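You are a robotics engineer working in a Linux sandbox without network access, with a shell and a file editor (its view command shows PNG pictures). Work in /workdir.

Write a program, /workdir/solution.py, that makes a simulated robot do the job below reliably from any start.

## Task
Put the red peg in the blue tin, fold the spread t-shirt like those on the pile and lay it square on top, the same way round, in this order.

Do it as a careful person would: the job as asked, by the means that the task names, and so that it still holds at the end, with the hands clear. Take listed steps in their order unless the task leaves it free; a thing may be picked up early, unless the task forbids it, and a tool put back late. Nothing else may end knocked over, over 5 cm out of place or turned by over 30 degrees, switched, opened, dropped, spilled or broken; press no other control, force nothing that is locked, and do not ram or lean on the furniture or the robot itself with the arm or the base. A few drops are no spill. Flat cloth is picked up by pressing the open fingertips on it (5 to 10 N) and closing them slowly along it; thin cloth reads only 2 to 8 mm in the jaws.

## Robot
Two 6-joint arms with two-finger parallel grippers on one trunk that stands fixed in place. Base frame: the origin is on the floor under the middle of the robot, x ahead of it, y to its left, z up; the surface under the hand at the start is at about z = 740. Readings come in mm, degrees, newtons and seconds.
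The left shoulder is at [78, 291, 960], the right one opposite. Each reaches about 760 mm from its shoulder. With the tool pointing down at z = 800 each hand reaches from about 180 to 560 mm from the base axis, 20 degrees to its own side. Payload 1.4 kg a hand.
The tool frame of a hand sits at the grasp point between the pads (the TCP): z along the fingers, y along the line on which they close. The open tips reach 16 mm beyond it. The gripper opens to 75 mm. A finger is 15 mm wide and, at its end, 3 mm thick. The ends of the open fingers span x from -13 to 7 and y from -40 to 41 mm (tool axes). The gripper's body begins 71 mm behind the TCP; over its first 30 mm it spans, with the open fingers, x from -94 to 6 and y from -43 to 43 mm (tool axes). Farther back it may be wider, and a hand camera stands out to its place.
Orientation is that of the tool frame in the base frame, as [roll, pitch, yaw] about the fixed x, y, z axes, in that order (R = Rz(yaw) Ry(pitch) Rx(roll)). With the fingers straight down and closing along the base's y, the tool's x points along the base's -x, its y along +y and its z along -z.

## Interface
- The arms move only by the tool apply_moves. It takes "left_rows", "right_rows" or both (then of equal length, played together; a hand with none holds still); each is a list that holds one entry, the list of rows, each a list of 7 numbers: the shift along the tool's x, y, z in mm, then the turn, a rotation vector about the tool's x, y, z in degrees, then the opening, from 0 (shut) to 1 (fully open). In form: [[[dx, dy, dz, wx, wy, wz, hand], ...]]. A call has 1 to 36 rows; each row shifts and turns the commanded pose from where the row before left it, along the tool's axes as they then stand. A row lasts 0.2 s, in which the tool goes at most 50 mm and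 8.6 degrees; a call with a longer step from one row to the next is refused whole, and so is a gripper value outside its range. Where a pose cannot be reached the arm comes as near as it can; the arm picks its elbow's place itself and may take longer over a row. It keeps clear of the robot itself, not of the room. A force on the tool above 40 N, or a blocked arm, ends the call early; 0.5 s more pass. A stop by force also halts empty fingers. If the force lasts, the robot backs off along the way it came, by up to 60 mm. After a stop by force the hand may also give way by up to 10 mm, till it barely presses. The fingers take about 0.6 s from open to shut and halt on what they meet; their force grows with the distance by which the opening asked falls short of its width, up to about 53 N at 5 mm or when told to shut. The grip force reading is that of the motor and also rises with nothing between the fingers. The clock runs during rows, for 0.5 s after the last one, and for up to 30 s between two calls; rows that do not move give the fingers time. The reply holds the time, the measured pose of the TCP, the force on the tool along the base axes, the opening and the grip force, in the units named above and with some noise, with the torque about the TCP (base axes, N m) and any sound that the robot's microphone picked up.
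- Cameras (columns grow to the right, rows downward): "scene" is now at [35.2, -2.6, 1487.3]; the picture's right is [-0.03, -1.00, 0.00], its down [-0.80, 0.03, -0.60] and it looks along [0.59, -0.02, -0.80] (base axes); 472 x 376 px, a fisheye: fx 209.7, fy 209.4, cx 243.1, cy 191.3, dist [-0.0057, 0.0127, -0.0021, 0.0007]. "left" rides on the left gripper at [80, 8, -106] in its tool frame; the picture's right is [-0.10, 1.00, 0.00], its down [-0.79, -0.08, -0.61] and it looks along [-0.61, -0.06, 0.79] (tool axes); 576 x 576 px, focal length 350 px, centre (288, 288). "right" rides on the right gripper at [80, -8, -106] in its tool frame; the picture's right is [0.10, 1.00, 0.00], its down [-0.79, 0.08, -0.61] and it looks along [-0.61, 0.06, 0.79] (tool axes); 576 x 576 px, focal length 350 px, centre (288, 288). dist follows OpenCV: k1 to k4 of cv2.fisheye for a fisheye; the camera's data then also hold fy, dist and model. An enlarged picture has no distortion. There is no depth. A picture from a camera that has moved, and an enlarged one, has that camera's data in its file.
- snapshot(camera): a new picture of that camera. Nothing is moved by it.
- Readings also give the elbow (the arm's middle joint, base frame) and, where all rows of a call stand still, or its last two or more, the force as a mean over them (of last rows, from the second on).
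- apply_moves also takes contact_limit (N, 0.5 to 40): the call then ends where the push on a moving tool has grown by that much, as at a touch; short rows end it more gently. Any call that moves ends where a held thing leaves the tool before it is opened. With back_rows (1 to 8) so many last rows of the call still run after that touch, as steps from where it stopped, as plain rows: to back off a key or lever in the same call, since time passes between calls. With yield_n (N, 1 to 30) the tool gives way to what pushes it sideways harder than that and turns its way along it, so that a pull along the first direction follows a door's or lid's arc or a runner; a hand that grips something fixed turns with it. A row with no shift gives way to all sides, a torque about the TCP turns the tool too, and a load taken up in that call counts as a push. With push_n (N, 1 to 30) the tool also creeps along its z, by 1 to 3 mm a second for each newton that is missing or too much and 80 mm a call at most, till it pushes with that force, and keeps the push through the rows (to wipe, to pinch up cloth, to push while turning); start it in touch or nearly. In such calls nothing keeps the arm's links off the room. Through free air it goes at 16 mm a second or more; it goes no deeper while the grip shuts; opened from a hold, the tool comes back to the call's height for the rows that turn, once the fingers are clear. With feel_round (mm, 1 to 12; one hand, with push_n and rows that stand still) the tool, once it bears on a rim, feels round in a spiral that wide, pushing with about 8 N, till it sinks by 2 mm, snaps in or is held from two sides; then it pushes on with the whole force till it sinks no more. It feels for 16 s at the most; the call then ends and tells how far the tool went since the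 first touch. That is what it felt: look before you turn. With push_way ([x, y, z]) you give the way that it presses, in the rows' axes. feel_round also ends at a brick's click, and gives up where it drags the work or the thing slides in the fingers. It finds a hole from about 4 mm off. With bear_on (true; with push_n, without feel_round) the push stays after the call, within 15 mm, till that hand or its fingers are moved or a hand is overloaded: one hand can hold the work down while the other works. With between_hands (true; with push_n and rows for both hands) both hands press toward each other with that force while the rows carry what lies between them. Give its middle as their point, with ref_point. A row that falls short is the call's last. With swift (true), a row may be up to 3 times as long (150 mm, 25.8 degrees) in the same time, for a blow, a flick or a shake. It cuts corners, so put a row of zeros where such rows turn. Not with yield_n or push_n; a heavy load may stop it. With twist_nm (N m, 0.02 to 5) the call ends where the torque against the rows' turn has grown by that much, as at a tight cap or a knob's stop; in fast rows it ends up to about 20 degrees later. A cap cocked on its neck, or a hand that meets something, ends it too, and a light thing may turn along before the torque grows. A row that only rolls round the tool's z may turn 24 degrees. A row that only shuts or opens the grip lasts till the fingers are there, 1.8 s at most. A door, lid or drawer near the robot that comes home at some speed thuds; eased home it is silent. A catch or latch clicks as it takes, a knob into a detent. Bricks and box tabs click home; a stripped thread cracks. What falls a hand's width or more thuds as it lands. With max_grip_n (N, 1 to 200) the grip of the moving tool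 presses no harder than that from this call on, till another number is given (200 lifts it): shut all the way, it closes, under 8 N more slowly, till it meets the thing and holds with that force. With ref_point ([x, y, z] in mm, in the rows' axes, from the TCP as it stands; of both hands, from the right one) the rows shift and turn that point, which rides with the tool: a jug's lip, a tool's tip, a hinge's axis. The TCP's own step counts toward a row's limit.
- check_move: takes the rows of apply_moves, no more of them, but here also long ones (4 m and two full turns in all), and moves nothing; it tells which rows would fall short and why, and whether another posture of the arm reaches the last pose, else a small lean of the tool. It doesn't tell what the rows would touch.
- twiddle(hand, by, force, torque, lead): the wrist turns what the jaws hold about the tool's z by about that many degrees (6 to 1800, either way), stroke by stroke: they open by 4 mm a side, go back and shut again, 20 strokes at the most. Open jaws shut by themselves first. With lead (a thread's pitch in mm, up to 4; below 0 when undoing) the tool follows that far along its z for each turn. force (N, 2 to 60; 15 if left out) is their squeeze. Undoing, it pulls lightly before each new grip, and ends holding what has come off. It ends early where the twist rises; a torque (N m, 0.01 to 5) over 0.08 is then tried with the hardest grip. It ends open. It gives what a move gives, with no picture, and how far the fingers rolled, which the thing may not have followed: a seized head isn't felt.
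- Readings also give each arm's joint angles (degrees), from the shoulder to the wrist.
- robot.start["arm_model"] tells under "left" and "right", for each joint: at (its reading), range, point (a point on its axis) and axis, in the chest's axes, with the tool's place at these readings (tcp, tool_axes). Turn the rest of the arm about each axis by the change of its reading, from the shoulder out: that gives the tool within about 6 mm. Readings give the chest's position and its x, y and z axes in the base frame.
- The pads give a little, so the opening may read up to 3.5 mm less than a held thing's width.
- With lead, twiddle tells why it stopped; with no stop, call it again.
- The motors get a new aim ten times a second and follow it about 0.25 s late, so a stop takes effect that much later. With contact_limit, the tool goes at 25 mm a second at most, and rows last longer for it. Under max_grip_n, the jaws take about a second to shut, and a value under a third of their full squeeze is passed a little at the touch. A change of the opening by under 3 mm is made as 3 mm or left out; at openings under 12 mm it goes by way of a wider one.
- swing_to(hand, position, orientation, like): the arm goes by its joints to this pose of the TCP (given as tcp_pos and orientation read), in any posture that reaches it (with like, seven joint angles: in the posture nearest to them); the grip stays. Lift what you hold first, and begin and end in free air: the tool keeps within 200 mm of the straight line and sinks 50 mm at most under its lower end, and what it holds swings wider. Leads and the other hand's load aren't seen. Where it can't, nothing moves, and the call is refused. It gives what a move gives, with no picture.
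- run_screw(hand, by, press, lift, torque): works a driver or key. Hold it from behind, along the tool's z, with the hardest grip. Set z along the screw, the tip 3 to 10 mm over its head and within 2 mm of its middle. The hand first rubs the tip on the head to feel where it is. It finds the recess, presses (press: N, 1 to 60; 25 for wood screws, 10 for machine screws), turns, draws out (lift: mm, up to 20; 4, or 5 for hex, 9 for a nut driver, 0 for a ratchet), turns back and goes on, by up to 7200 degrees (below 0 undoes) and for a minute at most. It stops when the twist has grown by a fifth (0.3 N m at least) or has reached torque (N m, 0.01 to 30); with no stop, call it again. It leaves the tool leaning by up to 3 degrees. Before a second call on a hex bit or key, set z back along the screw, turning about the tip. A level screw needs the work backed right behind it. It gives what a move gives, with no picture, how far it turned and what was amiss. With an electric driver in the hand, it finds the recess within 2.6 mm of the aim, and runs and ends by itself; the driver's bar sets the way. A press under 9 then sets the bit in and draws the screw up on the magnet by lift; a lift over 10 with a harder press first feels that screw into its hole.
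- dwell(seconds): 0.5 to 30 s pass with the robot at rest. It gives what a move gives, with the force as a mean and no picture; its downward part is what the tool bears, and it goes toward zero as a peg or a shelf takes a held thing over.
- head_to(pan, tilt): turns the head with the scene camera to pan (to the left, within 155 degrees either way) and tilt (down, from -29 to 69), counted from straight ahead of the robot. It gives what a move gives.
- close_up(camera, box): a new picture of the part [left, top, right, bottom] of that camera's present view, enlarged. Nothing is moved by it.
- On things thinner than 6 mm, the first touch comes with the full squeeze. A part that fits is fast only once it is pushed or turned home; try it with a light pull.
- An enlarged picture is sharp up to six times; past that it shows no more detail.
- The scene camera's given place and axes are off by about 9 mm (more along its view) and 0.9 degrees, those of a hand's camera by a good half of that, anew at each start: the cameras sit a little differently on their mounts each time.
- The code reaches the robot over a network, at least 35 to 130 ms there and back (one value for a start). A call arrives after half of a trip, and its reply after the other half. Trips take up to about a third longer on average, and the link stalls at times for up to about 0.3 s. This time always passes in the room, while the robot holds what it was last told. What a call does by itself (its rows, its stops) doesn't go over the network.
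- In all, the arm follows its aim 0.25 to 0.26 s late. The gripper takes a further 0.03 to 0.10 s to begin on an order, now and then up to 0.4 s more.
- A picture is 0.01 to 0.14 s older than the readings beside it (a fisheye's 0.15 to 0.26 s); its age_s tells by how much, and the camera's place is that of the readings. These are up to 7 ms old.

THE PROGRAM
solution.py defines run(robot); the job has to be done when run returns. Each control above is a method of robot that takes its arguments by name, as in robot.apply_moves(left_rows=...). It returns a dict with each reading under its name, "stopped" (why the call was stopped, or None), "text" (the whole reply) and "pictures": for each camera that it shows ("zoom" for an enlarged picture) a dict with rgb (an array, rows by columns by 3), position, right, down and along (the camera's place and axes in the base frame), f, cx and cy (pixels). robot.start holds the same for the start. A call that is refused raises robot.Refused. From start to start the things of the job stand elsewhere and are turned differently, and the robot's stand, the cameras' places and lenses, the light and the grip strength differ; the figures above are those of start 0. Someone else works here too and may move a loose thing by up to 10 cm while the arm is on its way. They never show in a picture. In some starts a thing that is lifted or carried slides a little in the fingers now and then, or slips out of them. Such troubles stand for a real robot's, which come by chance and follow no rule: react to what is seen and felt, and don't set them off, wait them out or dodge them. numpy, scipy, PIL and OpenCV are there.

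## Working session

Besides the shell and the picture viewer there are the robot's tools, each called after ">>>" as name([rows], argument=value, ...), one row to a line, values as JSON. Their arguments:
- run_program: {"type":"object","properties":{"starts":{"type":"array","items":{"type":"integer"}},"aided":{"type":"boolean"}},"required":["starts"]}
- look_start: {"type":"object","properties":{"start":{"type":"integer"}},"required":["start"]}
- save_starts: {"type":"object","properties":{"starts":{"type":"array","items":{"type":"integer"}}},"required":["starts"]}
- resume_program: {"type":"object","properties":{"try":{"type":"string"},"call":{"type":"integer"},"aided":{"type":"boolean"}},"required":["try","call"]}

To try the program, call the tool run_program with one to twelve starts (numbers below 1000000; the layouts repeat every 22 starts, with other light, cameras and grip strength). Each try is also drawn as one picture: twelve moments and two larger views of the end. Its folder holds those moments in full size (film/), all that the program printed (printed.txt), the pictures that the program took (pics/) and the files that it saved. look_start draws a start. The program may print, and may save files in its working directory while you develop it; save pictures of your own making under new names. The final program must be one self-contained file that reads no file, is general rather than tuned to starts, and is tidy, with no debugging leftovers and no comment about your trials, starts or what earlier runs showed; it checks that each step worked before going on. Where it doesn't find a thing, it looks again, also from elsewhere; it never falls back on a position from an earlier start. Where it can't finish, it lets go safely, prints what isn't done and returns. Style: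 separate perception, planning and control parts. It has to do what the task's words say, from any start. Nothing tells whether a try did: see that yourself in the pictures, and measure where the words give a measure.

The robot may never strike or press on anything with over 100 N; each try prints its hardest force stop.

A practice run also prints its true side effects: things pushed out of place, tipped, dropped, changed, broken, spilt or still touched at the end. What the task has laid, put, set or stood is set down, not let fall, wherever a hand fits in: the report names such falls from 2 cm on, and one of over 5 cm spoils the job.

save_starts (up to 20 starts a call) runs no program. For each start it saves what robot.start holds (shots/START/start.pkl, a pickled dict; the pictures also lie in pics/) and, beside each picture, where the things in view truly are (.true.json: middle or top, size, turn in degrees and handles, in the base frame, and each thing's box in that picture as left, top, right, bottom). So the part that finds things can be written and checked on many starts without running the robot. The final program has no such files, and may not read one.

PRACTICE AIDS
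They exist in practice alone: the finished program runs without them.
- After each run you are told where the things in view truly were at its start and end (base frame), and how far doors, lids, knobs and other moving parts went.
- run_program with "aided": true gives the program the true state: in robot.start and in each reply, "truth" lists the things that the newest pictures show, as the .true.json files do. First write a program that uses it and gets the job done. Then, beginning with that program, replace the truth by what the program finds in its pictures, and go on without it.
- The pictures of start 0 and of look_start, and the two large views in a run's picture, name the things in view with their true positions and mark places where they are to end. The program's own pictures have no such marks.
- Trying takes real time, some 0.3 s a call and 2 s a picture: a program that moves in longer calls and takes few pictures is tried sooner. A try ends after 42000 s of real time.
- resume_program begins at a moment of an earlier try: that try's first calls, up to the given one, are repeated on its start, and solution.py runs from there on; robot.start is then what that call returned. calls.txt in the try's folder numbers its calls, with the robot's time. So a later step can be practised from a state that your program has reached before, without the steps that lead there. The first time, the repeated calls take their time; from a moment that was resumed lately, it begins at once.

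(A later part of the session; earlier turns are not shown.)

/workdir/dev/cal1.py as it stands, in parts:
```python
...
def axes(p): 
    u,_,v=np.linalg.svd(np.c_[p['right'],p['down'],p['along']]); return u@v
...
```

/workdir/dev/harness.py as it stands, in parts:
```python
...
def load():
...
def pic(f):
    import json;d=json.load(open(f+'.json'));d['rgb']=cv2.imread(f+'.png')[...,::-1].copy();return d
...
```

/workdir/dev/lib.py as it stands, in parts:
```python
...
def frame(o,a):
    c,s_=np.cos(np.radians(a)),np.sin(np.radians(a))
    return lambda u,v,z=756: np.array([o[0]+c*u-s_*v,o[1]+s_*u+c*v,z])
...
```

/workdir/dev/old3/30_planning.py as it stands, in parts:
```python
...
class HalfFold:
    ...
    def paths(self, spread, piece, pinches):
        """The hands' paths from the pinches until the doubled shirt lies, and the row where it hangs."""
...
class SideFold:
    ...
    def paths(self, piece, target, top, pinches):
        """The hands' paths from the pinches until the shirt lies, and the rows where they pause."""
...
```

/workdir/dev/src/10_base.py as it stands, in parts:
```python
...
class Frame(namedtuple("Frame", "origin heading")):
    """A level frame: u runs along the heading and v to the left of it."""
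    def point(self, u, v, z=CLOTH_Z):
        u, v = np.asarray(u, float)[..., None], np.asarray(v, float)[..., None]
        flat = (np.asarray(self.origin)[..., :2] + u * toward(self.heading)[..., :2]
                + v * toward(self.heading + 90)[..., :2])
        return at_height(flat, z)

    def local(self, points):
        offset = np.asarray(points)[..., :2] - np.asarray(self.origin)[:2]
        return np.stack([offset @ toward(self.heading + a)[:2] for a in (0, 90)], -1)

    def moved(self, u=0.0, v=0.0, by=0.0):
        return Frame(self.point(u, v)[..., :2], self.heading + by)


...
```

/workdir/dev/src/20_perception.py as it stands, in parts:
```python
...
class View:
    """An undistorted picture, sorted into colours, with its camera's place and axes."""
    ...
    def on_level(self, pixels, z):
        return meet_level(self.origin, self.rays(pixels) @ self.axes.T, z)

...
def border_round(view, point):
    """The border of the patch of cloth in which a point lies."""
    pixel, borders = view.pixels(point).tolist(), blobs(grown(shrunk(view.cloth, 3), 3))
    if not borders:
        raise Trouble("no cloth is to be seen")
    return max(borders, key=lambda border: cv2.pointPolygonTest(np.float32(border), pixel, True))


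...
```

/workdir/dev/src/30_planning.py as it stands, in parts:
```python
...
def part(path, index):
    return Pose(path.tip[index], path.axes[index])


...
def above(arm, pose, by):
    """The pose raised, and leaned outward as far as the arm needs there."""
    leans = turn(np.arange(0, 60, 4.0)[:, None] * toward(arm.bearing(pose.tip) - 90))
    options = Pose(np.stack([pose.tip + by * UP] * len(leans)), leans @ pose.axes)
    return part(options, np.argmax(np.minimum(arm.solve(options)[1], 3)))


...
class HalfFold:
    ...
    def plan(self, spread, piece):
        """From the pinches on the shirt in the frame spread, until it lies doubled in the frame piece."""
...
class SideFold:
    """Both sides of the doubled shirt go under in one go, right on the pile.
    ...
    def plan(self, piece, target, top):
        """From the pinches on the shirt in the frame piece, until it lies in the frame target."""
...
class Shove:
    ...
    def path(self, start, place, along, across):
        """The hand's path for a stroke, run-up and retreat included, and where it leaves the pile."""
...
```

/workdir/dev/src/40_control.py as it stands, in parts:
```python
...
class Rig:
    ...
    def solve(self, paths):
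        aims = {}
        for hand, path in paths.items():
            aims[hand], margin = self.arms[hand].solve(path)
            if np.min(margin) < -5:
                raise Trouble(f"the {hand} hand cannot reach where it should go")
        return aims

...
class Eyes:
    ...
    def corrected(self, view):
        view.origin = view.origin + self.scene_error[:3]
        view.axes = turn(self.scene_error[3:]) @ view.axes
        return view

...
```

View /workdir/view/m.png

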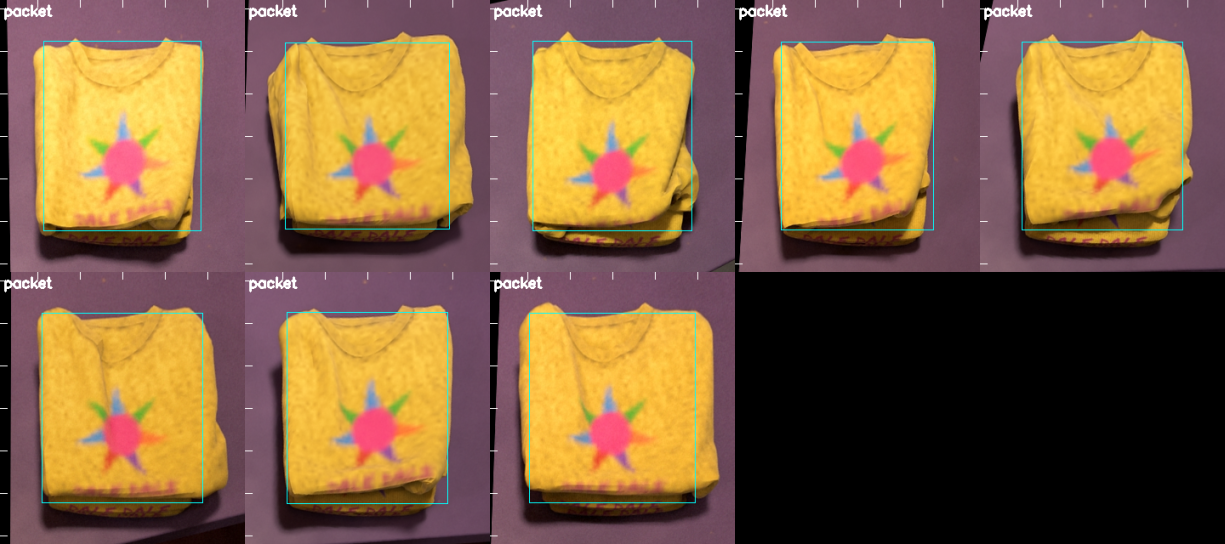

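```bash
cd /workdir; python3 - <<'E'
import glob,re,numpy as np
np.set_printoptions(precision=0,suppress=True,linewidth=200)
for d in sorted(glob.glob('runs/02[04]_*'),key=lambda d:(int(d[-3:])%22,d)):
    t=open(d+'/log.txt').read();L=t.splitlines()
    c=[l for l in L if ' carried ' in l][3:9]
    if len(c)<6 or 'TRUE' not in t: continue
    E=np.array([[x.split() for x in re.findall(r'\[(.*?)\]',l)] for l in c],float)
    pl=re.search(r'places \(\[(.*?)\] \S+\) \(\[(.*?)\] (\S+)\)',t);h=np.radians(float(pl.group(3)));u=np.array([np.cos(h),np.sin(h),0]);v=np.array([-u[1],u[0],0])
    top=re.search(r'pile \(\(\[.*?\] \S+\) (\S+) (\S+) (\S+)',t).groups()
    T=[l for l in L if 'TRUE' in l][-1];cs=np.array(re.findall(r'\((-?\d+) (-?\d+)\)',T),int);cs=cs[1:5] if 'NR' in T else cs[2:6];cs=cs[np.argsort(np.arctan2(cs[:,1],cs[:,0]))]
    print(int(d[-3:])%22,d[-3:],top,'taut',(E[:,0]-E[:,1])[[0,1,2,3,5]]@u,'Lz',E[[2,3,5],0,2],'Lv',E[[2,3,5],0]@v,'NR',cs[0],'FR',cs[1,1],'FL',cs[2,1],'NL',cs[3,1],re.search(r'print off .*\] \S+ (\S+)',t).group(1))
E
grep -B3 -h "TROUBLE" runs/024_start264/log.txt | grep -v motif | cut -c1-170 | head -9; grep -h "doubled\|TROUBLE\|places\|stroke\|pinched\|hover" runs/024_start281/log.txt | cut -c1-140
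```

```text
0 264 ('222.3', '185.7', '775.8') taut [ 9. 11. 11.  9.  9.] Lz [-8. -3.  6.] Lv [-2. -0. -2.] NR [-109  -57] FR -87 FL 103 NL 91 27.6
1 265 ('219.4', '192.2', '780.7') taut [13. 13. 14. 15. 12.] Lz [-3. -2. 10.] Lv [ 0.  1. -4.] NR [ -88 -117] FR -87 FL 118 NL 103 15.5
3 267 ('222.1', '187.0', '775.7') taut [7. 8. 7. 6. 9.] Lz [-0. -1.  6.] Lv [-1. -1. -2.] NR [-79 -95] FR -96 FL 92 NL 91 29.9
5 247 ('223.4', '183.2', '773.8') taut [ 8.  9. 12.  8.  9.] Lz [ 4. -7.  6.] Lv [-7.  2. -3.] NR [-99 -84] FR -90 FL 96 NL 96 31.1
6 270 ('221.9', '179.9', '777.4') taut [14. 15. 16. 15. 13.] Lz [-3. -4.  8.] Lv [-3.  4. -2.] NR [-102  -50] FR -85 FL 96 NL 87 29.8
7 249 ('224.4', '183.9', '777.4') taut [10. 12. 10.  8.  9.] Lz [ 4. -6.  8.] Lv [-1.  3. -4.] NR [-120  -93] FR -96 FL 97 NL 89 22.4
10 252 ('221.6', '189.9', '774.2') taut [5. 7. 7. 4. 5.] Lz [-3. -5.  4.] Lv [-1.  2. -2.] NR [-130  -76] FR -97 FL 64 NL 75 31.5
10 274 ('221.4', '189.4', '772.9') taut [11. 13. 11.  9. 11.] Lz [-4. -1. 12.] Lv [-2.  2. -7.] NR [-84 -81] FR -94 FL 96 NL 83 32.1
12 254 ('225.9', '180.6', '773.9') taut [15. 16. 18. 16. 15.] Lz [-5. -5. 12.] Lv [ 3. -0. -6.] NR [ -93 -118] FR -71 FL 103 NL 78 22.4
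13 255 ('222.4', '181.1', '775.5') taut [ 9. 11.  9.  8.  9.] Lz [-1. -3.  6.] Lv [-0.  4. -2.] NR [ -99 -101] FR -73 FL 98 NL 96 31.6
14 256 ('222.3', '190.3', '773.7') taut [4. 7. 7. 7. 7.] Lz [ 3. -5.  9.] Lv [-2.  3. -4.] NR [ -92 -106] FR -83 FL 97 NL 93 36.0
14 278 ('222.4', '189.8', '774.3') taut [11. 13. 12. 12. 14.] Lz [-2. -1.  9.] Lv [-1. -2. -6.] NR [ -88 -120] FR -82 FL 100 NL 92 22.3
15 279 ('224.1', '188.5', '775.7') taut [20. 19. 17. 18. 17.] Lz [ 2. -5. 15.] Lv [-0.  4. -7.] NR [-79 -91] FR -88 FL 106 NL 92 25.0
16 258 ('222.6', '196.2', '779.5') taut [11. 12. 11.  8.  9.] Lz [-0. -4.  7.] Lv [-2.  3. -2.] NR [ -95 -107] FR -66 FL 109 NL 89 34.8
16 280 ('222.4', '195.8', '778.4') taut [18. 20. 19. 16. 12.] Lz [ -2. -14.  13.] Lv [-0.  4. -5.] NR [ -93 -119] FR -107 FL 113 NL 104 16.4
19 261 ('222.9', '194.1', '773.5') taut [11. 14. 14.  9. 12.] Lz [  4. -11.  10.] Lv [-2.  3. -4.] NR [-111 -102] FR -84 FL 100 NL 90 25.0
t=211.9 w=1617 beside 1.33
t=213.0 w=1619 STOP {r:([ 396.4 -654.3  752.1] (-3.9 5.1 1.60))}
t=213.0 w=1619 TROUBLE fetch_pile a move ended early: stopped in row 3 (right hand): the force on the tool passed its limit at 40 N (the readings are from after the stop)
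--
t=363.0 w=3399 stroke -1 (10.4 -62.1 0.16) did (15.7 -68.2 0.19) at -33.2 80.5 left 11.8
t=367.2 w=3409 beside -1.50
t=368.3 w=3412 STOP {r:([ 389.5 -666.   754.1] (-2.00 5.3 1.70))}
t=368.3 w=3412 TROUBLE return_pile a move ended early: stopped in row 3 (right hand): the force on the tool passed its limit at 40 N (the readings are from after the stop
t=379.3 w=3449 beside 1.02
t=162.4 w=460 places ([466.3 -50. ] -90.0) ([ 421.3 -300. ] -5.0) 7.9 (71 322)
t=194.7 w=1003 pinched {l:([-6.1 -5.9  0.1] 3.0) r:([ 0.6  1.1 -2.8] 3.0)}
t=213.3 w=1466 doubled ([482.3  79.4] -88.0) 221.6 (65.0 59.0)
t=228.6 w=1521 stroke 1 (-21.2 125.0 -0.04) did (-12.6 124.4 -0.24) at 14.0 97.1 left 202.3
t=240.9 w=1573 stroke 1 (-13.6 80.0 0.13) did (-6.8 78.7 0.17) at 28.1 98.5 left 142.5
t=254.3 w=1623 stroke 1 (-17.0 100.0 -0.04) did (-8.4 96.9 -0.10) at 14.0 97.4 left 34.9
t=264.5 w=1657 stroke 1 (-3.3 19.4 -0.10) did (-1.57 14.3 -0.10) at -21.5 96.0 left 15.5
t=266.0 w=1666 doubled ([482.3  78.7] -88.0) 220.6 (65.0 58.0)
t=291.1 w=2196 pinched {l:([ 3.3 -6.3  1.3] 6.3) r:([-1.1  6.7  1.2] 4.4)}
t=294.6 w=2347 TROUBLE fold_sides the right hand does not hold the cloth
t=308.4 w=2391 doubled ([504.9  82.8] -86.0) 225.6 (66.0 64.0)
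t=325.0 w=2581 TROUBLE fold_sides the left hand cannot reach where it should go
t=339.4 w=2627 doubled ([504.5  81.1] -85.5) 223.6 (66.0 63.0)
t=355.1 w=2806 TROUBLE fold_sides the right hand cannot reach where it should go
```

```bash
cd /workdir; cat > dev/t4.py <<'E'
import sys;sys.path.insert(0,'/workdir/dev')
from harness import *
m=load()
for d in sorted(glob.glob('/workdir/runs/02[04]_*'),key=lambda d:(int(d[-3:])%22,d)):
    j=pickle.load(open(glob.glob(d+'/ck_getready*')[0],'rb'));p=j.pile;f=sorted(glob.glob(d+'/pics/*_zoom.png'))[2][:-4]
    v=j.eyes.corrected(m.View(pic(f)));mo=p.frame.moved(p.print_at)
    b=m.border_round(v,mo.point(0,0,p.top));u,w=mo.local(v.on_level(b,p.top-8)).T;be=(u>.5*u.min())&(u<.7*u.max())
    print(int(d[-3:])%22,'%.0f'%p.width,'%.0f'%(-2*np.median(w[be&(w<0)])),'%.0f'%p.print_at,end=' | ')
print()
os.chdir('/tmp')
for s,D in ((281,m.Frame(np.array([504.9,82.8]),-86.)),(277,None),(278,None),(270,None),(279,None)):
    j=pickle.load(open(glob.glob('/workdir/runs/024_start%d/ck_fetchpile*'%s)[0],'rb'));D=D or j.doubled;t=time.time()
    f=m.SideFold(j.arms,j.shirt,226,j.pile.width+6).plan(D,j.pile.frame.moved(3),j.pile.top)
    for h,p in f.paths.items():
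        a=j.arms[h];q,mg=a.solve(p);e=m.part(p,-1);F=j.pile.frame
        print(s,h,'margins',mg[:4],mg.min().round(),mg[-1].round(),'above',[a.solve(m.above(a,m.part(p,0),z))[1].round() for z in (25,65)],'end z axis',F.local(F.origin+100*e.axes[:2,2]),'letgo',a.solve(e._replace(tip=e.tip-30*e.axes[:,2]+25*m.UP))[1].round(),q[-1].round())
E
python3 dev/t4.py
```

```text
0 186 193 63 | 1 192 197 62 | 3 187 194 63 | 5 183 190 63 | 6 180 189 64 | 7 184 192 64 | 10 190 197 62 | 10 189 196 62 | 12 181 189 63 | 13 181 191 63 | 13 181 188 64 | 14 190 197 64 | 14 190 196 63 | 15 188 195 64 | 16 196 198 65 | 16 196 200 64 | 17 194 200 61 | 19 194 200 63 | 
281 left margins [-5.2  8.5 14.5 16.3] -5.0 55.0 above [10.0, 7.0] end z axis [ 57.4 -52.7] letgo 55.0 [ 59.  46.  99. -16.  99.  63.]
281 right margins [-13.2  10.   17.7  16.4] -13.0 47.0 above [7.0, 3.0] end z axis [25.9  8.4] letgo 42.0 [ 7. 43. 83. 38. 88. 13.]
277 left margins [19.4 19.1 18.4 17.3] 7.0 67.0 above [18.0, 14.0] end z axis [ 57.4 -47. ] letgo 67.0 [ 49.  42. 103. -13.  85.  46.]
277 right margins [6.5 9.4 9.1 9.1] 6.0 27.0 above [5.0, 11.0] end z axis [17.4  8.6] letgo 22.0 [10. 54. 63. 52. 90. 27.]
278 left margins [11.8 11.5 11.6 14.2] 8.0 67.0 above [10.0, 5.0] end z axis [ 57.4 -47. ] letgo 67.0 [ 54.  42. 103. -14.  89.  50.]
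278 right margins [ 5.7 13.8 13.9 12.7] 6.0 50.0 above [5.0, 14.0] end z axis [25.9  8.4] letgo 43.0 [ 8. 42. 86. 36. 92. 25.]
270 left margins [12.4 12.1 12.2 14.8] 4.0 61.0 above [11.0, 6.0] end z axis [ 50.  -43.3] letgo 64.0 [56. 43. 97. -1. 91. 51.]
270 right margins [10.9 10.1  9.2  8.8] 6.0 58.0 above [10.0, 5.0] end z axis [25.9 25. ] letgo 51.0 [ 5. 38. 94. 28. 81. 22.]
279 left margins [ 7.3 17.8 20.4 20.1] 5.0 58.0 above [5.0, 14.0] end z axis [ 50.  -49.7] letgo 57.0 [ 58.  43. 100.  -7.  96.  60.]
279 right margins [ 7.7 14.1 13.  11.7] 8.0 52.0 above [7.0, 4.0] end z axis [25.9 16.8] letgo 46.0 [ 9. 41. 88. 34. 84. 16.]
```

```bash
cd /workdir; ls; wc -l dev/src/*.py; cat dev/src/10_base.py
```

```text
dev
pics
runs
shots
solution.py
start0
view
  217 dev/src/10_base.py
  416 dev/src/20_perception.py
  474 dev/src/30_planning.py
  317 dev/src/40_control.py
  342 dev/src/50_job.py
 1766 total
"""Put the red peg in the blue tin, fold the t-shirt and lay it on the pile.

Lengths are in mm and angles in degrees, in the base frame. A hand's pose is the
place of its fingertips and the orientation of its tool frame.
"""
from collections import namedtuple
from contextlib import suppress

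import cv2
import numpy as np
from scipy.ndimage import gaussian_filter1d
from scipy.optimize import least_squares
from scipy.spatial import cKDTree
from scipy.spatial.transform import Rotation

HANDS = ("left", "right")
TABLE_Z = 740.0
CLOTH_Z = TABLE_Z + 2.5
FULL_OPENING = 75.0
FINGERTIPS = np.array([3.0, 0.0, 16.0])     # in the tool frame
UP = np.array([0.0, 0.0, 1.0])

Pose = namedtuple("Pose", "tip axes")       # one pose, or a path of stacked poses


class Trouble(Exception):
    """A step cannot be carried out."""


# ======================================================================
# Geometry and kinematics
# ======================================================================

def turn(vector):
    """Rotation matrices of rotation vectors given in degrees."""
    vector = np.asarray(vector, float)
    flat = Rotation.from_rotvec(vector.reshape(-1, 3), degrees=True).as_matrix()
    return flat.reshape(vector.shape + (3,))


def turn_vector(matrix):
    return Rotation.from_matrix(matrix).as_rotvec(degrees=True)


def apply(matrix, vector):
    return np.einsum("...ij,...j->...i", matrix, vector)


def inverse(matrix):
    return np.swapaxes(matrix, -1, -2)


def dot(a, b):
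    return np.sum(a * b, -1)


def norm(vector):
    return np.linalg.norm(vector, axis=-1)


def unit(vector):
    return vector / np.maximum(norm(vector), 1e-9)[..., None]


def wrap(angle):
    return (angle + 180) % 360 - 180


def heading_of(vector):
    return np.degrees(np.arctan2(vector[..., 1], vector[..., 0]))


def toward(heading):
    """Level unit vectors of these headings."""
    angle = np.radians(heading)
    return np.stack([np.cos(angle), np.sin(angle), 0 * angle], -1)


def at_height(points, z):
    points = np.asarray(points, float)[..., :2]
    return np.concatenate([points, np.broadcast_to(z, points.shape[:-1])[..., None]], -1)


def nearest_rotation(matrix):
    left, _, right = np.linalg.svd(matrix)
    return left @ right


def hand_axes(yaw, pitch=0.0, roll=0.0):
    """Fingers down, closing across the heading yaw, then leaned.

    Pitch swings the fingers toward that heading and keeps both tips level;
    roll swings them to the left of it.
    """
    yaw, pitch, roll = (np.asarray(a, float)[..., None] for a in (yaw, pitch, roll))
    return (turn(yaw * UP) @ turn(roll * [1, 0, 0]) @ turn(pitch * [0, -1, 0])
            @ np.diag([-1.0, 1.0, -1.0]))


def resample(points, step):
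    """Evenly spaced rows along a polyline; the first three columns give its length."""
    points = np.asarray(points, float)
    along = np.r_[0, np.cumsum(norm(np.diff(points[:, :3], axis=0)))]
    marks = np.linspace(0, along[-1], int(np.ceil(along[-1] / step)) + 1)
    return np.stack([np.interp(marks, along, column) for column in points.T], 1)


class Frame(namedtuple("Frame", "origin heading")):
    """A level frame: u runs along the heading and v to the left of it."""

    def point(self, u, v, z=CLOTH_Z):
        u, v = np.asarray(u, float)[..., None], np.asarray(v, float)[..., None]
        flat = (np.asarray(self.origin)[..., :2] + u * toward(self.heading)[..., :2]
                + v * toward(self.heading + 90)[..., :2])
        return at_height(flat, z)

    def local(self, points):
        offset = np.asarray(points)[..., :2] - np.asarray(self.origin)[:2]
        return np.stack([offset @ toward(self.heading + a)[:2] for a in (0, 90)], -1)

    def moved(self, u=0.0, v=0.0, by=0.0):
        return Frame(self.point(u, v)[..., :2], self.heading + by)


class Arm:
    """Kinematics of one arm, and how its true joints differ from their readings."""

    USED = [0, 1, 3, 4, 5, 6]       # the readings of the joints that exist
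    STRAIGHTEST_ELBOW = 36.0
    LINK_KG = (1.3, 1.0, 0.45, 1.0)

    def __init__(self, start, hand):
        model, chest = start["arm_model"][hand], np.array(start["chest position"])
        self.home = np.array(model["at"])[self.USED]
        self.limits = np.array(model["range"])[self.USED]
        self.limits[2, 0] = self.STRAIGHTEST_ELBOW
        self.pivots = np.array(model["point"])[self.USED] + chest
        self.hinges = unit(np.array(model["axis"])[self.USED])
        self.axes = nearest_rotation(np.array(model["tool_axes"]).T)
        self.tip = np.array(model["tcp"]) + chest + self.axes @ FINGERTIPS
        self.wrist = self.pivots[5] + self.hinges[5] * dot(
            self.pivots[4] - self.pivots[5], self.hinges[5])
        self.offset = np.zeros(6)       # true angle less reading, without load
        self.sag = np.zeros(6)          # the same for each N m of load

    def chain(self, joints):
        """The hand's pose, and the pivot and axis of every joint."""
        rotation, shift = np.eye(3), np.zeros(joints.shape[:-1] + (3,))
        pivots, hinges = [], []
        for i, (pivot, hinge) in enumerate(zip(self.pivots, self.hinges)):
            pivots.append(apply(rotation, pivot) + shift)
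            hinges.append(apply(rotation, hinge) + 0 * shift)
            rotation = rotation @ turn((joints[..., i, None] - self.home[i]) * hinge)
            shift = pivots[-1] - apply(rotation, pivot)
        pose = Pose(apply(rotation, self.tip) + shift, rotation @ self.axes)
        return pose, np.stack(pivots, -2), np.stack(hinges, -2)

    def pose(self, joints):
        return self.chain(joints)[0]

    def solve(self, pose):
        """Elbow-up joint angles for a pose, and their least distance from a limit."""
        base, shoulder, elbow, knuckle = self.pivots[:4]
        whole = pose.axes @ self.axes.T
        wrist = pose.tip + apply(whole, self.wrist - self.tip)
        pointing = apply(whole, self.hinges[5])
        heading, home_heading = heading_of(wrist - base), heading_of(self.wrist - base)

        def planar(vector, facing=home_heading):
            return vector[..., 2] + 1j * dot(vector, toward(facing))

        upper, fore, last = (planar(b - a) for a, b in (
            (shoulder, elbow), (elbow, knuckle), (knuckle, self.wrist)))
        last_turn = np.angle(planar(pointing, heading) / planar(self.hinges[5]))
        span = (planar(wrist - base, heading) - last * np.exp(1j * last_turn)
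                - planar(shoulder - base))
        cosine = (abs(span) ** 2 - abs(upper) ** 2 - abs(fore) ** 2) / (2 * abs(upper * fore))
        bent = abs(fore) * np.exp(1j * np.arccos(np.clip(cosine, -1, 1)))
        upper_now = span / (abs(upper) + bent)
        turns = np.degrees(np.stack(np.broadcast_arrays(
            0, np.angle(upper_now / upper), np.angle(upper_now * bent / fore), last_turn), -1))
        across = toward(home_heading + 90)
        swivel = wrap(heading - home_heading)
        rest = inverse(turn(swivel[..., None] * UP) @ turn(turns[..., 3:] * across)) @ whole
        fifth, sixth = self.hinges[4:]
        side = np.cross(fifth, sixth)
        leaned = apply(rest, sixth)
        lean = np.degrees(np.arctan2(leaned @ side, leaned @ sixth))
        rolled = apply(inverse(turn(lean[..., None] * fifth)) @ rest, fifth)
        roll = np.degrees(np.arctan2(rolled @ np.cross(sixth, fifth), rolled @ fifth))
        joints = wrap(self.home + np.concatenate([
            swivel[..., None] * np.sign(self.hinges[0, 2]),
            np.diff(turns, axis=-1) * np.sign(self.hinges[1:4] @ across),
            lean[..., None], roll[..., None]], -1))
        margin = np.minimum(joints - self.limits[:, 0], self.limits[:, 1] - joints).min(-1)
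        return joints, margin - 100 * np.maximum(abs(cosine) - 1, 0)

    def loads(self, joints):
        """Roughly the torque of the arm's own weight about each joint, in N m."""
        pose, pivots, hinges = self.chain(joints)
        places = ((pivots[..., 1, :] + pivots[..., 2, :]) / 2,
                  (pivots[..., 2, :] + pivots[..., 3, :]) / 2,
                  pivots[..., 4, :], pivots[..., 5, :] + 40 * pose.axes[..., 2])
        torque = 0
        for place, kg, last in zip(places, self.LINK_KG, (1, 2, 3, 5)):
            lever = place[..., None, :] - pivots
            torque = torque + dot(np.cross(lever, -9.81e-3 * kg * UP), hinges) * (np.arange(6) <= last)
        return torque

    def error(self, joints):
        """True joint angles less their readings."""
        return self.offset + self.sag * self.loads(joints)

    def bearing(self, points):
        """Heading from the arm's base to these points."""
        return heading_of(np.asarray(points)[..., :2] - self.pivots[0, :2])
```

```bash
cd /workdir; cat dev/src/20_perception.py
```

```text
# ======================================================================
# Perception
# ======================================================================

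def robust_fit(residuals, spread, scales):
    """Parameters that make the residuals small, whatever their outliers.

    Each parameter is held near zero by its spread; a residual counts as an
    outlier beyond the scale, which is stepped through from coarse to fine.
    """
    spread = np.asarray(spread, float)
    x, steps = np.zeros(len(spread)), np.eye(len(spread))
    for scale in scales:
        misfit = residuals(x * spread)
        slope = np.stack([residuals((x + 0.01 * s) * spread) - misfit for s in steps], 1) / 0.01
        weight = 0.25 / (scale ** 2 + misfit ** 2)
        x -= np.linalg.solve(slope.T @ (slope * weight[:, None]) + steps,
                             slope.T @ (weight * misfit) + x)
    return x * spread


def meet_level(origin, rays, z):
    """Where rays from an origin meet the level z."""
    return origin + rays * ((z - origin[..., 2]) / np.minimum(rays[..., 2], -0.02))[..., None]


def grown(mask, size):
    return cv2.dilate(mask.astype(np.uint8), np.ones((size, size))) > 0


def shrunk(mask, size):
    return cv2.erode(mask.astype(np.uint8), np.ones((size, size))) > 0


def blobs(mask):
    """The borders of a mask's patches, in pixels, largest first."""
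    found = cv2.findContours(mask.astype(np.uint8), cv2.RETR_EXTERNAL, cv2.CHAIN_APPROX_NONE)[0]
    found = sorted(found, key=cv2.contourArea, reverse=True)
    return [border[:, 0] + 0.5 for border in found if len(border) > 12]


def area_of(polygon):
    return cv2.contourArea(np.float32(polygon[:, :2]))


def centroid_of(polygon):
    moments = cv2.moments(np.float32(polygon[:, :2]))
    return np.array([moments["m10"], moments["m01"]]) / moments["m00"]


class View:
    """An undistorted picture, sorted into colours, with its camera's place and axes."""

    def __init__(self, picture):
        self.origin = np.array(picture["position"], float)
        self.axes = nearest_rotation(np.c_[picture["right"], picture["down"], picture["along"]])
        self.focal, self.centre = picture["f"], np.array([picture["cx"], picture["cy"]])
        r, g, b = cv2.split(cv2.GaussianBlur(np.float32(picture["rgb"]), (0, 0), 1.0))
        self.brightness, self.tints = g, np.dstack([r, g, b]) / (r + g + b + 10)[..., None]
        yellow_from = np.minimum(0.15 * (g + b + 20), 0.6 * (255 - b) + 4)
        self.cloth = (g - b > yellow_from) & (g > 0.5 * r) & (r > 35)
        self.table = (b - g > 0.02 * (g + b + 20)) & (r > 1.15 * g) & (b > 0.6 * r) & (r > 25)
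        self.red = (r > 1.9 * g) & (r > 1.6 * b) & (r > 50) & (b > 0.55 * g)
        self.blue = (b > 1.25 * r) & (b > 1.1 * g) & (b > 20)

    def rays(self, pixels):
        """Directions in the camera's own axes."""
        return at_height((pixels - self.centre) / self.focal, 1.0)

    def on_level(self, pixels, z):
        return meet_level(self.origin, self.rays(pixels) @ self.axes.T, z)

    def pixels(self, points):
        own = (points - self.origin) @ self.axes
        return self.centre + self.focal * own[..., :2] / np.maximum(own[..., 2:], 1.0)

    def covered_by(self, points):
        """Mask of the convex hull of these points."""
        mask = np.zeros(self.cloth.shape, np.uint8)
        hull = cv2.convexHull(np.int32(np.clip(self.pixels(points), -5000, 5000)))
        return cv2.fillConvexPoly(mask, hull, 1) > 0

    def from_above(self, image, frame, z, half, step):
        """An image of this view redrawn on the level z: rows go along u, columns along v."""
        marks = np.arange(-half, half + step / 2, step)
        pixels = np.float32(self.pixels(frame.point(*np.meshgrid(marks, marks, indexing="ij"), z)) - 0.5)
        return cv2.remap(np.float32(image), pixels, None, cv2.INTER_LINEAR, borderMode=cv2.BORDER_REPLICATE)

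    def cloth_edge(self, count=400):
        """Pixels where cloth borders on the bare table."""
        edge = self.cloth & ~shrunk(self.cloth, 3) & grown(shrunk(self.table, 3), 9)
        rows, columns = np.nonzero(edge & grown(shrunk(self.cloth, 7), 11))
        keep = np.linspace(0, len(rows) - 1, min(count, len(rows))).astype(int)
        return np.c_[columns[keep], rows[keep]] + 0.5


def fisheye_pixels(picture, points):
    own = (points - picture["position"]) @ np.c_[picture["right"], picture["down"], picture["along"]]
    angle = np.arctan2(norm(own[:, :2]), own[:, 2])
    angle *= 1 + sum(k * angle ** (2 * i + 2) for i, k in enumerate(picture["dist"]))
    return unit(own[:, :2]) * angle[:, None] * picture["f"] + [picture["cx"], picture["cy"]]


class Outline:
    """A closed curve in a plane that tells how far points lie outside it."""

    def __init__(self, points):
        closed = at_height(np.r_[points, points[:1]], 0)
        self.points = resample(closed, 2.0)[:-1, :2]
        tangent = np.roll(self.points, -2, 0) - np.roll(self.points, 2, 0)
        sense = np.sign(cv2.contourArea(np.float32(self.points), True))
        self.normals = unit(tangent[:, ::-1] * [1, -1]) * sense
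        self.tree = cKDTree(self.points)

    def distance(self, points):
        offset = points[..., :2]
        nearest = self.tree.query(offset)[1]
        offset = offset - self.points[nearest]
        across = dot(offset, self.normals[nearest])
        return np.where(norm(offset) > 3, np.copysign(norm(offset), across), across)


def smoothed(border):
    return gaussian_filter1d(border, 1.2, axis=0, mode="wrap")


def find_table(view):
    """The corners of the table top, as far as it is in view."""
    patches = [b for b in blobs(shrunk(view.table, 5)) if area_of(b) > 600]
    if not patches:
        raise Trouble("the table is not to be seen")
    hull = cv2.convexHull(np.float32(np.concatenate(patches)))[:, 0]
    return view.on_level(hull, TABLE_Z)


def find_shirts(view, table):
    """The borders of the spread shirt and of the pile, in pixels."""
    around = np.r_[table, table + 25 * UP, table - [25, 0, 0]]
    borders = blobs(grown(shrunk(view.cloth & view.covered_by(around), 3), 3))
    borders = [border for border in borders if area_of(view.on_level(border, CLOTH_Z)) > 150 ** 2]
    if len(borders) < 2:
        raise Trouble("the spread shirt and the pile are not both to be seen")
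    return sorted(borders, key=lambda border: -area_of(view.on_level(border, CLOTH_Z)))[:2]


def shirt_frame(border):
    """The frame of a spread shirt with this border: u from the hem up, v to the left."""
    middle = centroid_of(border)
    tree = cKDTree(border[:, :2])

    def lopsidedness(heading):
        frame = Frame(middle, heading)
        u, v = frame.local(border[::4]).T
        return np.mean(np.minimum(tree.query(frame.point(u, -v)[:, :2])[0], 30))

    heading = min(np.arange(-90, 90, 3.0), key=lopsidedness)
    heading = min(heading + np.arange(-3, 3, 0.25), key=lopsidedness)
    u, v = Frame(middle, heading).local(border).T
    frame = Frame(middle, wrap(heading + (180 if u[np.argmax(abs(v))] < 0 else 0)))
    return frame.moved(np.percentile(frame.local(border)[:, 0], 6))


class Shirt:
    """A flat shirt's shape, from its border in its own frame, and the place of its print."""

    def __init__(self, border, print_at):
        self.outline, self.print_at = Outline(border), print_at
        u, v = border.T
        self.length, self.half_span = u.max(), np.ptp(v) / 2
        self.half_width = np.median(abs(v[(u > 0.1 * self.length) & (u < 0.4 * self.length)]))

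    def shoulder_drop(self, v):
        """How far the shoulders lie below the top of the collar, so far from the middle line."""
        u, across = self.outline.points.T
        return self.length - np.mean(u[(abs(abs(across) - v) < 4) & (u > self.length / 2)])

    def doubled(self, length):
        """The outline when so much of the shirt is left on top and the hem lies under that."""
        border = abs(self.outline.points[:, :1] - self.length + length)
        return Outline(cv2.convexHull(np.float32(np.c_[border, self.outline.points[:, 1]]))[:, 0])


class Motif:
    """The print on the chest, which tells where a shirt lies and which way round."""

    HALF = 54.0
    LIKE = 0.6      # the least likeness at which a print counts as found

    def __init__(self, view, frame):
        self.patterns = {step: view.from_above(view.tints, frame, CLOTH_Z, self.HALF, step) for step in (1, 3)}

    def match(self, view, frame, z, reach, step):
        seen = view.from_above(view.tints, frame, z, self.HALF + reach, step)
        scores = cv2.matchTemplate(seen, self.patterns[step], cv2.TM_CCOEFF_NORMED)
        place = np.unravel_index(np.argmax(scores), scores.shape)
        return frame.moved(*(step * np.array(place) - reach)), float(scores[place])

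    def locate(self, view, guess, z, reach=60, swing=36):
        """The frame at the middle of the print near a guess, and the likeness, up to 1."""
        best = guess, 0.0
        for step, reach, swing, by in ((3, reach, swing, 6), (1, 5, 6, 1.5), (1, 3, 1, 0.5)):
            best = max((self.match(view, best[0].moved(by=angle), z, reach, step)
                        for angle in np.arange(-swing, swing + by / 2, by)), key=lambda found: found[1])
        return best


# A folded shirt. Its frame lies at the middle of its lower end, and its print so far up from there.
Slab = namedtuple("Slab", "frame length width top print_at")


def slab_corners(slab):
    return slab.frame.point(np.array([0, 1, 1, 0]) * slab.length,
                            np.array([-0.5, -0.5, 0.5, 0.5]) * slab.width, slab.top)


def slab_middle(slab):
    return slab.frame.point(slab.length / 2, 0, slab.top)


def border_round(view, point):
    """The border of the patch of cloth in which a point lies."""
    pixel, borders = view.pixels(point).tolist(), blobs(grown(shrunk(view.cloth, 3), 3))
    if not borders:
        raise Trouble("no cloth is to be seen")
    return max(borders, key=lambda border: cv2.pointPolygonTest(np.float32(border), pixel, True))


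def misshape(view, frame, outline):
    """How far most of a shirt's edge keeps to the outline that it should have in this frame."""
    border = border_round(view, frame.point(*centroid_of(outline.points)))
    return np.percentile(abs(outline.distance(frame.local(view.on_level(border, CLOTH_Z)))), 85)


def lower_edge(view, motif, z, across):
    """How far the cloth reaches below the print in the frame motif, at these distances from it."""
    half = 130
    cloth = view.from_above(view.cloth, motif, z, half, 1) > 0.5
    below = cloth[half::-1, np.int32(across) + half]
    return np.median(np.argmin(below, 0))


def measure_slab(view, motif, top):
    """The folded shirt whose print lies in the frame motif."""
    border = border_round(view, motif.point(0, 0, top))
    u, v = motif.local(view.on_level(border, top - 11)).T
    beside = (u > 0.5 * u.min()) & (u < 0.7 * u.max())
    width = np.median(v[beside & (v > 0)]) - np.median(v[beside & (v < 0)])
    print_at = -np.median(u[(u < 0) & (abs(v) < 0.35 * width)])
    return Slab(motif.moved(-print_at), print_at + u.max(), width, top, print_at)


def find_print(view, border):
    """The pixel at the middle of the print that lies within a border of cloth."""
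    inside = cv2.fillPoly(np.zeros(view.cloth.shape, np.uint8), [np.int32(border)], 1) > 0
    depth = cv2.distanceTransform(np.uint8(inside & ~view.cloth), cv2.DIST_L2, 5)
    cores = blobs(depth > max(0.4 * depth.max(), 2))
    if not cores:
        raise Trouble("the spread shirt's print is not to be seen")
    return centroid_of(cores[0])


def crossing(sights):
    """The point nearest to the rays through one pixel in each of several views."""
    rays = [unit(view.axes @ view.rays(pixel)) for view, pixel in sights]
    across = [np.eye(3) - np.outer(ray, ray) for ray in rays]
    return np.linalg.solve(sum(across), sum(a @ view.origin for a, (view, _) in zip(across, sights)))


Tin = namedtuple("Tin", "centre radius height")


class Block(namedtuple("Block", "frame length width height")):
    """A box on the table. Its frame lies at its middle."""

    @property
    def centre(self):
        return self.frame.origin


def block_corners(block, base=TABLE_Z):
    u, v, z = np.meshgrid([-0.5, 0.5], [-0.5, 0.5], [0, 1])
    return block.frame.point(u * block.length, v * block.width, base + z * block.height).reshape(-1, 3)


def tin_rims(tin):
    circle = at_height(tin.centre, 0) + tin.radius * toward(np.arange(0, 360, 7.5))
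    return np.r_[at_height(circle, TABLE_Z), at_height(circle, TABLE_Z + tin.height)]


def fit_silhouette(sights, corners, spread):
    """Parameters of a convex solid whose silhouettes match the borders seen in views."""
    ways = toward(np.arange(0, 360, 7.5))[:, :2].T
    seen = []
    for view, border in sights:
        outermost = border[np.argmax(border @ ways, 0)]
        inside = np.all((outermost > 3) & (outermost < np.array(view.cloth.shape[::-1]) - 3), 1)
        size = norm(corners(np.zeros(len(spread))).mean(0) - view.origin) / view.focal
        seen.append((view, ways[:, inside], np.max(border @ ways[:, inside], 0), size))

    def misfit(x):
        points = corners(x)
        return 3 * np.concatenate([(np.max(view.pixels(points) @ way, 0) - reach) * size
                                   for view, way, reach, size in seen])

    return robust_fit(misfit, spread, (60, 30, 15, 10, 6, 4, 4, 4))


def fit_block(sights, guess, size_spread, base=TABLE_Z):
    def block(x):
        return Block(guess.frame.moved(*x[:3]), *(np.array(guess[1:]) + x[3:]))

    return block(fit_silhouette(sights, lambda x: block_corners(block(x), base),
                                [20, 20, 15, *size_spread]))


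def rough_block(points, height):
    """The smallest box round points on a level, its length the longer side."""
    middle, (length, width), heading = cv2.minAreaRect(np.float32(points[:, :2]))
    if width > length:
        length, width, heading = width, length, heading + 90
    return Block(Frame(np.array(middle), (heading + 90) % 180 - 90), length, width, height)


def find_peg(view, allowed, base=TABLE_Z):
    """The red peg, lying at this height within the mask allowed."""
    for border in blobs(shrunk(grown(view.red & allowed, 5), 5)):
        peg = rough_block(view.on_level(border, base + 8), 16.0)
        if 45 < peg.length < 110 and 8 < peg.width < 45:
            return fit_block([(view, border)], peg._replace(width=18.0), [8, 3, 1], base)
    return None


def find_tin(view, allowed, known=None):
    """The blue tin within the mask allowed; a known one lends its size."""
    parts = [b for b in blobs(grown(shrunk(view.blue & allowed, 3), 3))
             if area_of(view.on_level(b, TABLE_Z + 25)) > 300]
    if not parts:
        return None
    border = np.concatenate(parts)
    centre, radius = cv2.minEnclosingCircle(np.float32(view.on_level(border, TABLE_Z + 25)[:, :2]))
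    if not 30 < radius < 110:
        return None
    size, spread = (known[1:], [0.5, 0.5]) if known else ((0.85 * radius, 40.0), [15, 15])

    def tin(x):
        return Tin(centre + x[:2], *(size + x[2:]))

    return tin(fit_silhouette([(view, border)], lambda x: tin_rims(tin(x)), [30, 30, *spread]))


Shot = namedtuple("Shot", "joints origin axes view")    # the camera's place in the hand's frame


def fingertip_shift(shots, gap):
    """How far the hand's camera truly sits from its given place, by where the tips show."""
    image = np.max([shot.view.brightness for shot in shots], 0)
    origin, axes, view = np.mean([s.origin for s in shots], 0), shots[0].axes, shots[0].view
    equations, values = [np.eye(3) / 15], [np.zeros(3)]
    for side in (-1, 1):
        tip = np.array([3.0, side * (gap / 2 + 1.7), 0.0]) - origin
        own = tip @ axes
        left, top = np.int32(view.centre + view.focal * own[:2] / own[2]) - [35, 40]
        window = image[top:top + 85, left:left + 70]
        dark, light = np.percentile(window[-15:], 10), np.percentile(window[:8], 10)
        if light < 1.6 * dark:
            return np.zeros(3)
        border = blobs(window < (dark + light) / 2)[0]
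        end = border[border[:, 1] < border[:, 1].min() + 1.5].mean(0) + [left, top - 1]
        ray = unit(axes @ view.rays(end))
        equations.append(np.eye(3) - np.outer(ray, ray))
        values.append(equations[-1] @ tip)
    return np.linalg.lstsq(np.concatenate(equations), np.concatenate(values), rcond=None)[0]


def calibrate(arms, shots, shifts, scene, border):
    """Make the hands' views of the shirt's edge agree with its border in the scene view.

    Sets the arms' joint errors and returns the scene camera's error (shift, turn),
    each hand camera's turn about the fingertips and the misfit left.
    """
    scene_rays = scene.rays(border) @ scene.axes.T
    given = Outline(scene.on_level(border, CLOTH_Z))
    data = {}
    for hand in HANDS:
        rays, owners = [], []
        for i, shot in enumerate(shots[hand]):
            edge = shot.view.cloth_edge(110)
            edge = edge[abs(given.distance(shot.view.on_level(edge, CLOTH_Z))) < 55]
            rays.append(shot.view.rays(edge) @ shot.axes.T)
            owners += [i] * len(edge)
        joints = np.array([shot.joints for shot in shots[hand]])
        origins = np.array([shot.origin for shot in shots[hand]]) + shifts[hand]
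        data[hand] = joints, arms[hand].loads(joints), origins, np.concatenate(rays), owners

    def unpack(x):
        for hand, own in zip(HANDS, x[6:].reshape(2, -1)):
            arms[hand].offset, arms[hand].sag = own[:6], np.r_[0, own[6:10], 0]
            yield hand, turn(own[10:])

    def misfit(x):
        outline = Outline(meet_level(scene.origin + x[:3], scene_rays @ turn(x[3:6]).T, CLOTH_Z))
        parts = []
        for hand, mount in unpack(x):
            arm, (joints, loads, origins, rays, owners) = arms[hand], data[hand]
            pose = arm.pose(joints + arm.offset + arm.sag * loads)
            eye = (pose.tip + apply(pose.axes @ mount, origins))[owners]
            points = meet_level(eye, apply((pose.axes @ mount)[owners], rays), CLOTH_Z)
            blur = 0.5 + norm(points - eye) ** 2 / (eye[:, 2] - CLOTH_Z) / 600
            parts.append(outline.distance(points) / blur)
        return np.concatenate(parts)

    per_hand = [1, 1, 1, 2.5, 2.5, 2.5] + [0.12, 0.15, 0.8, 0.8] + [0.4] * 3
    x = robust_fit(misfit, [6] * 3 + [0.6] * 3 + per_hand * 2, (20, 20, 10, 10, 5, 5, 3, 2, 2, 2))
    return x[:6], dict(unpack(x)), np.median(abs(misfit(x)))
```

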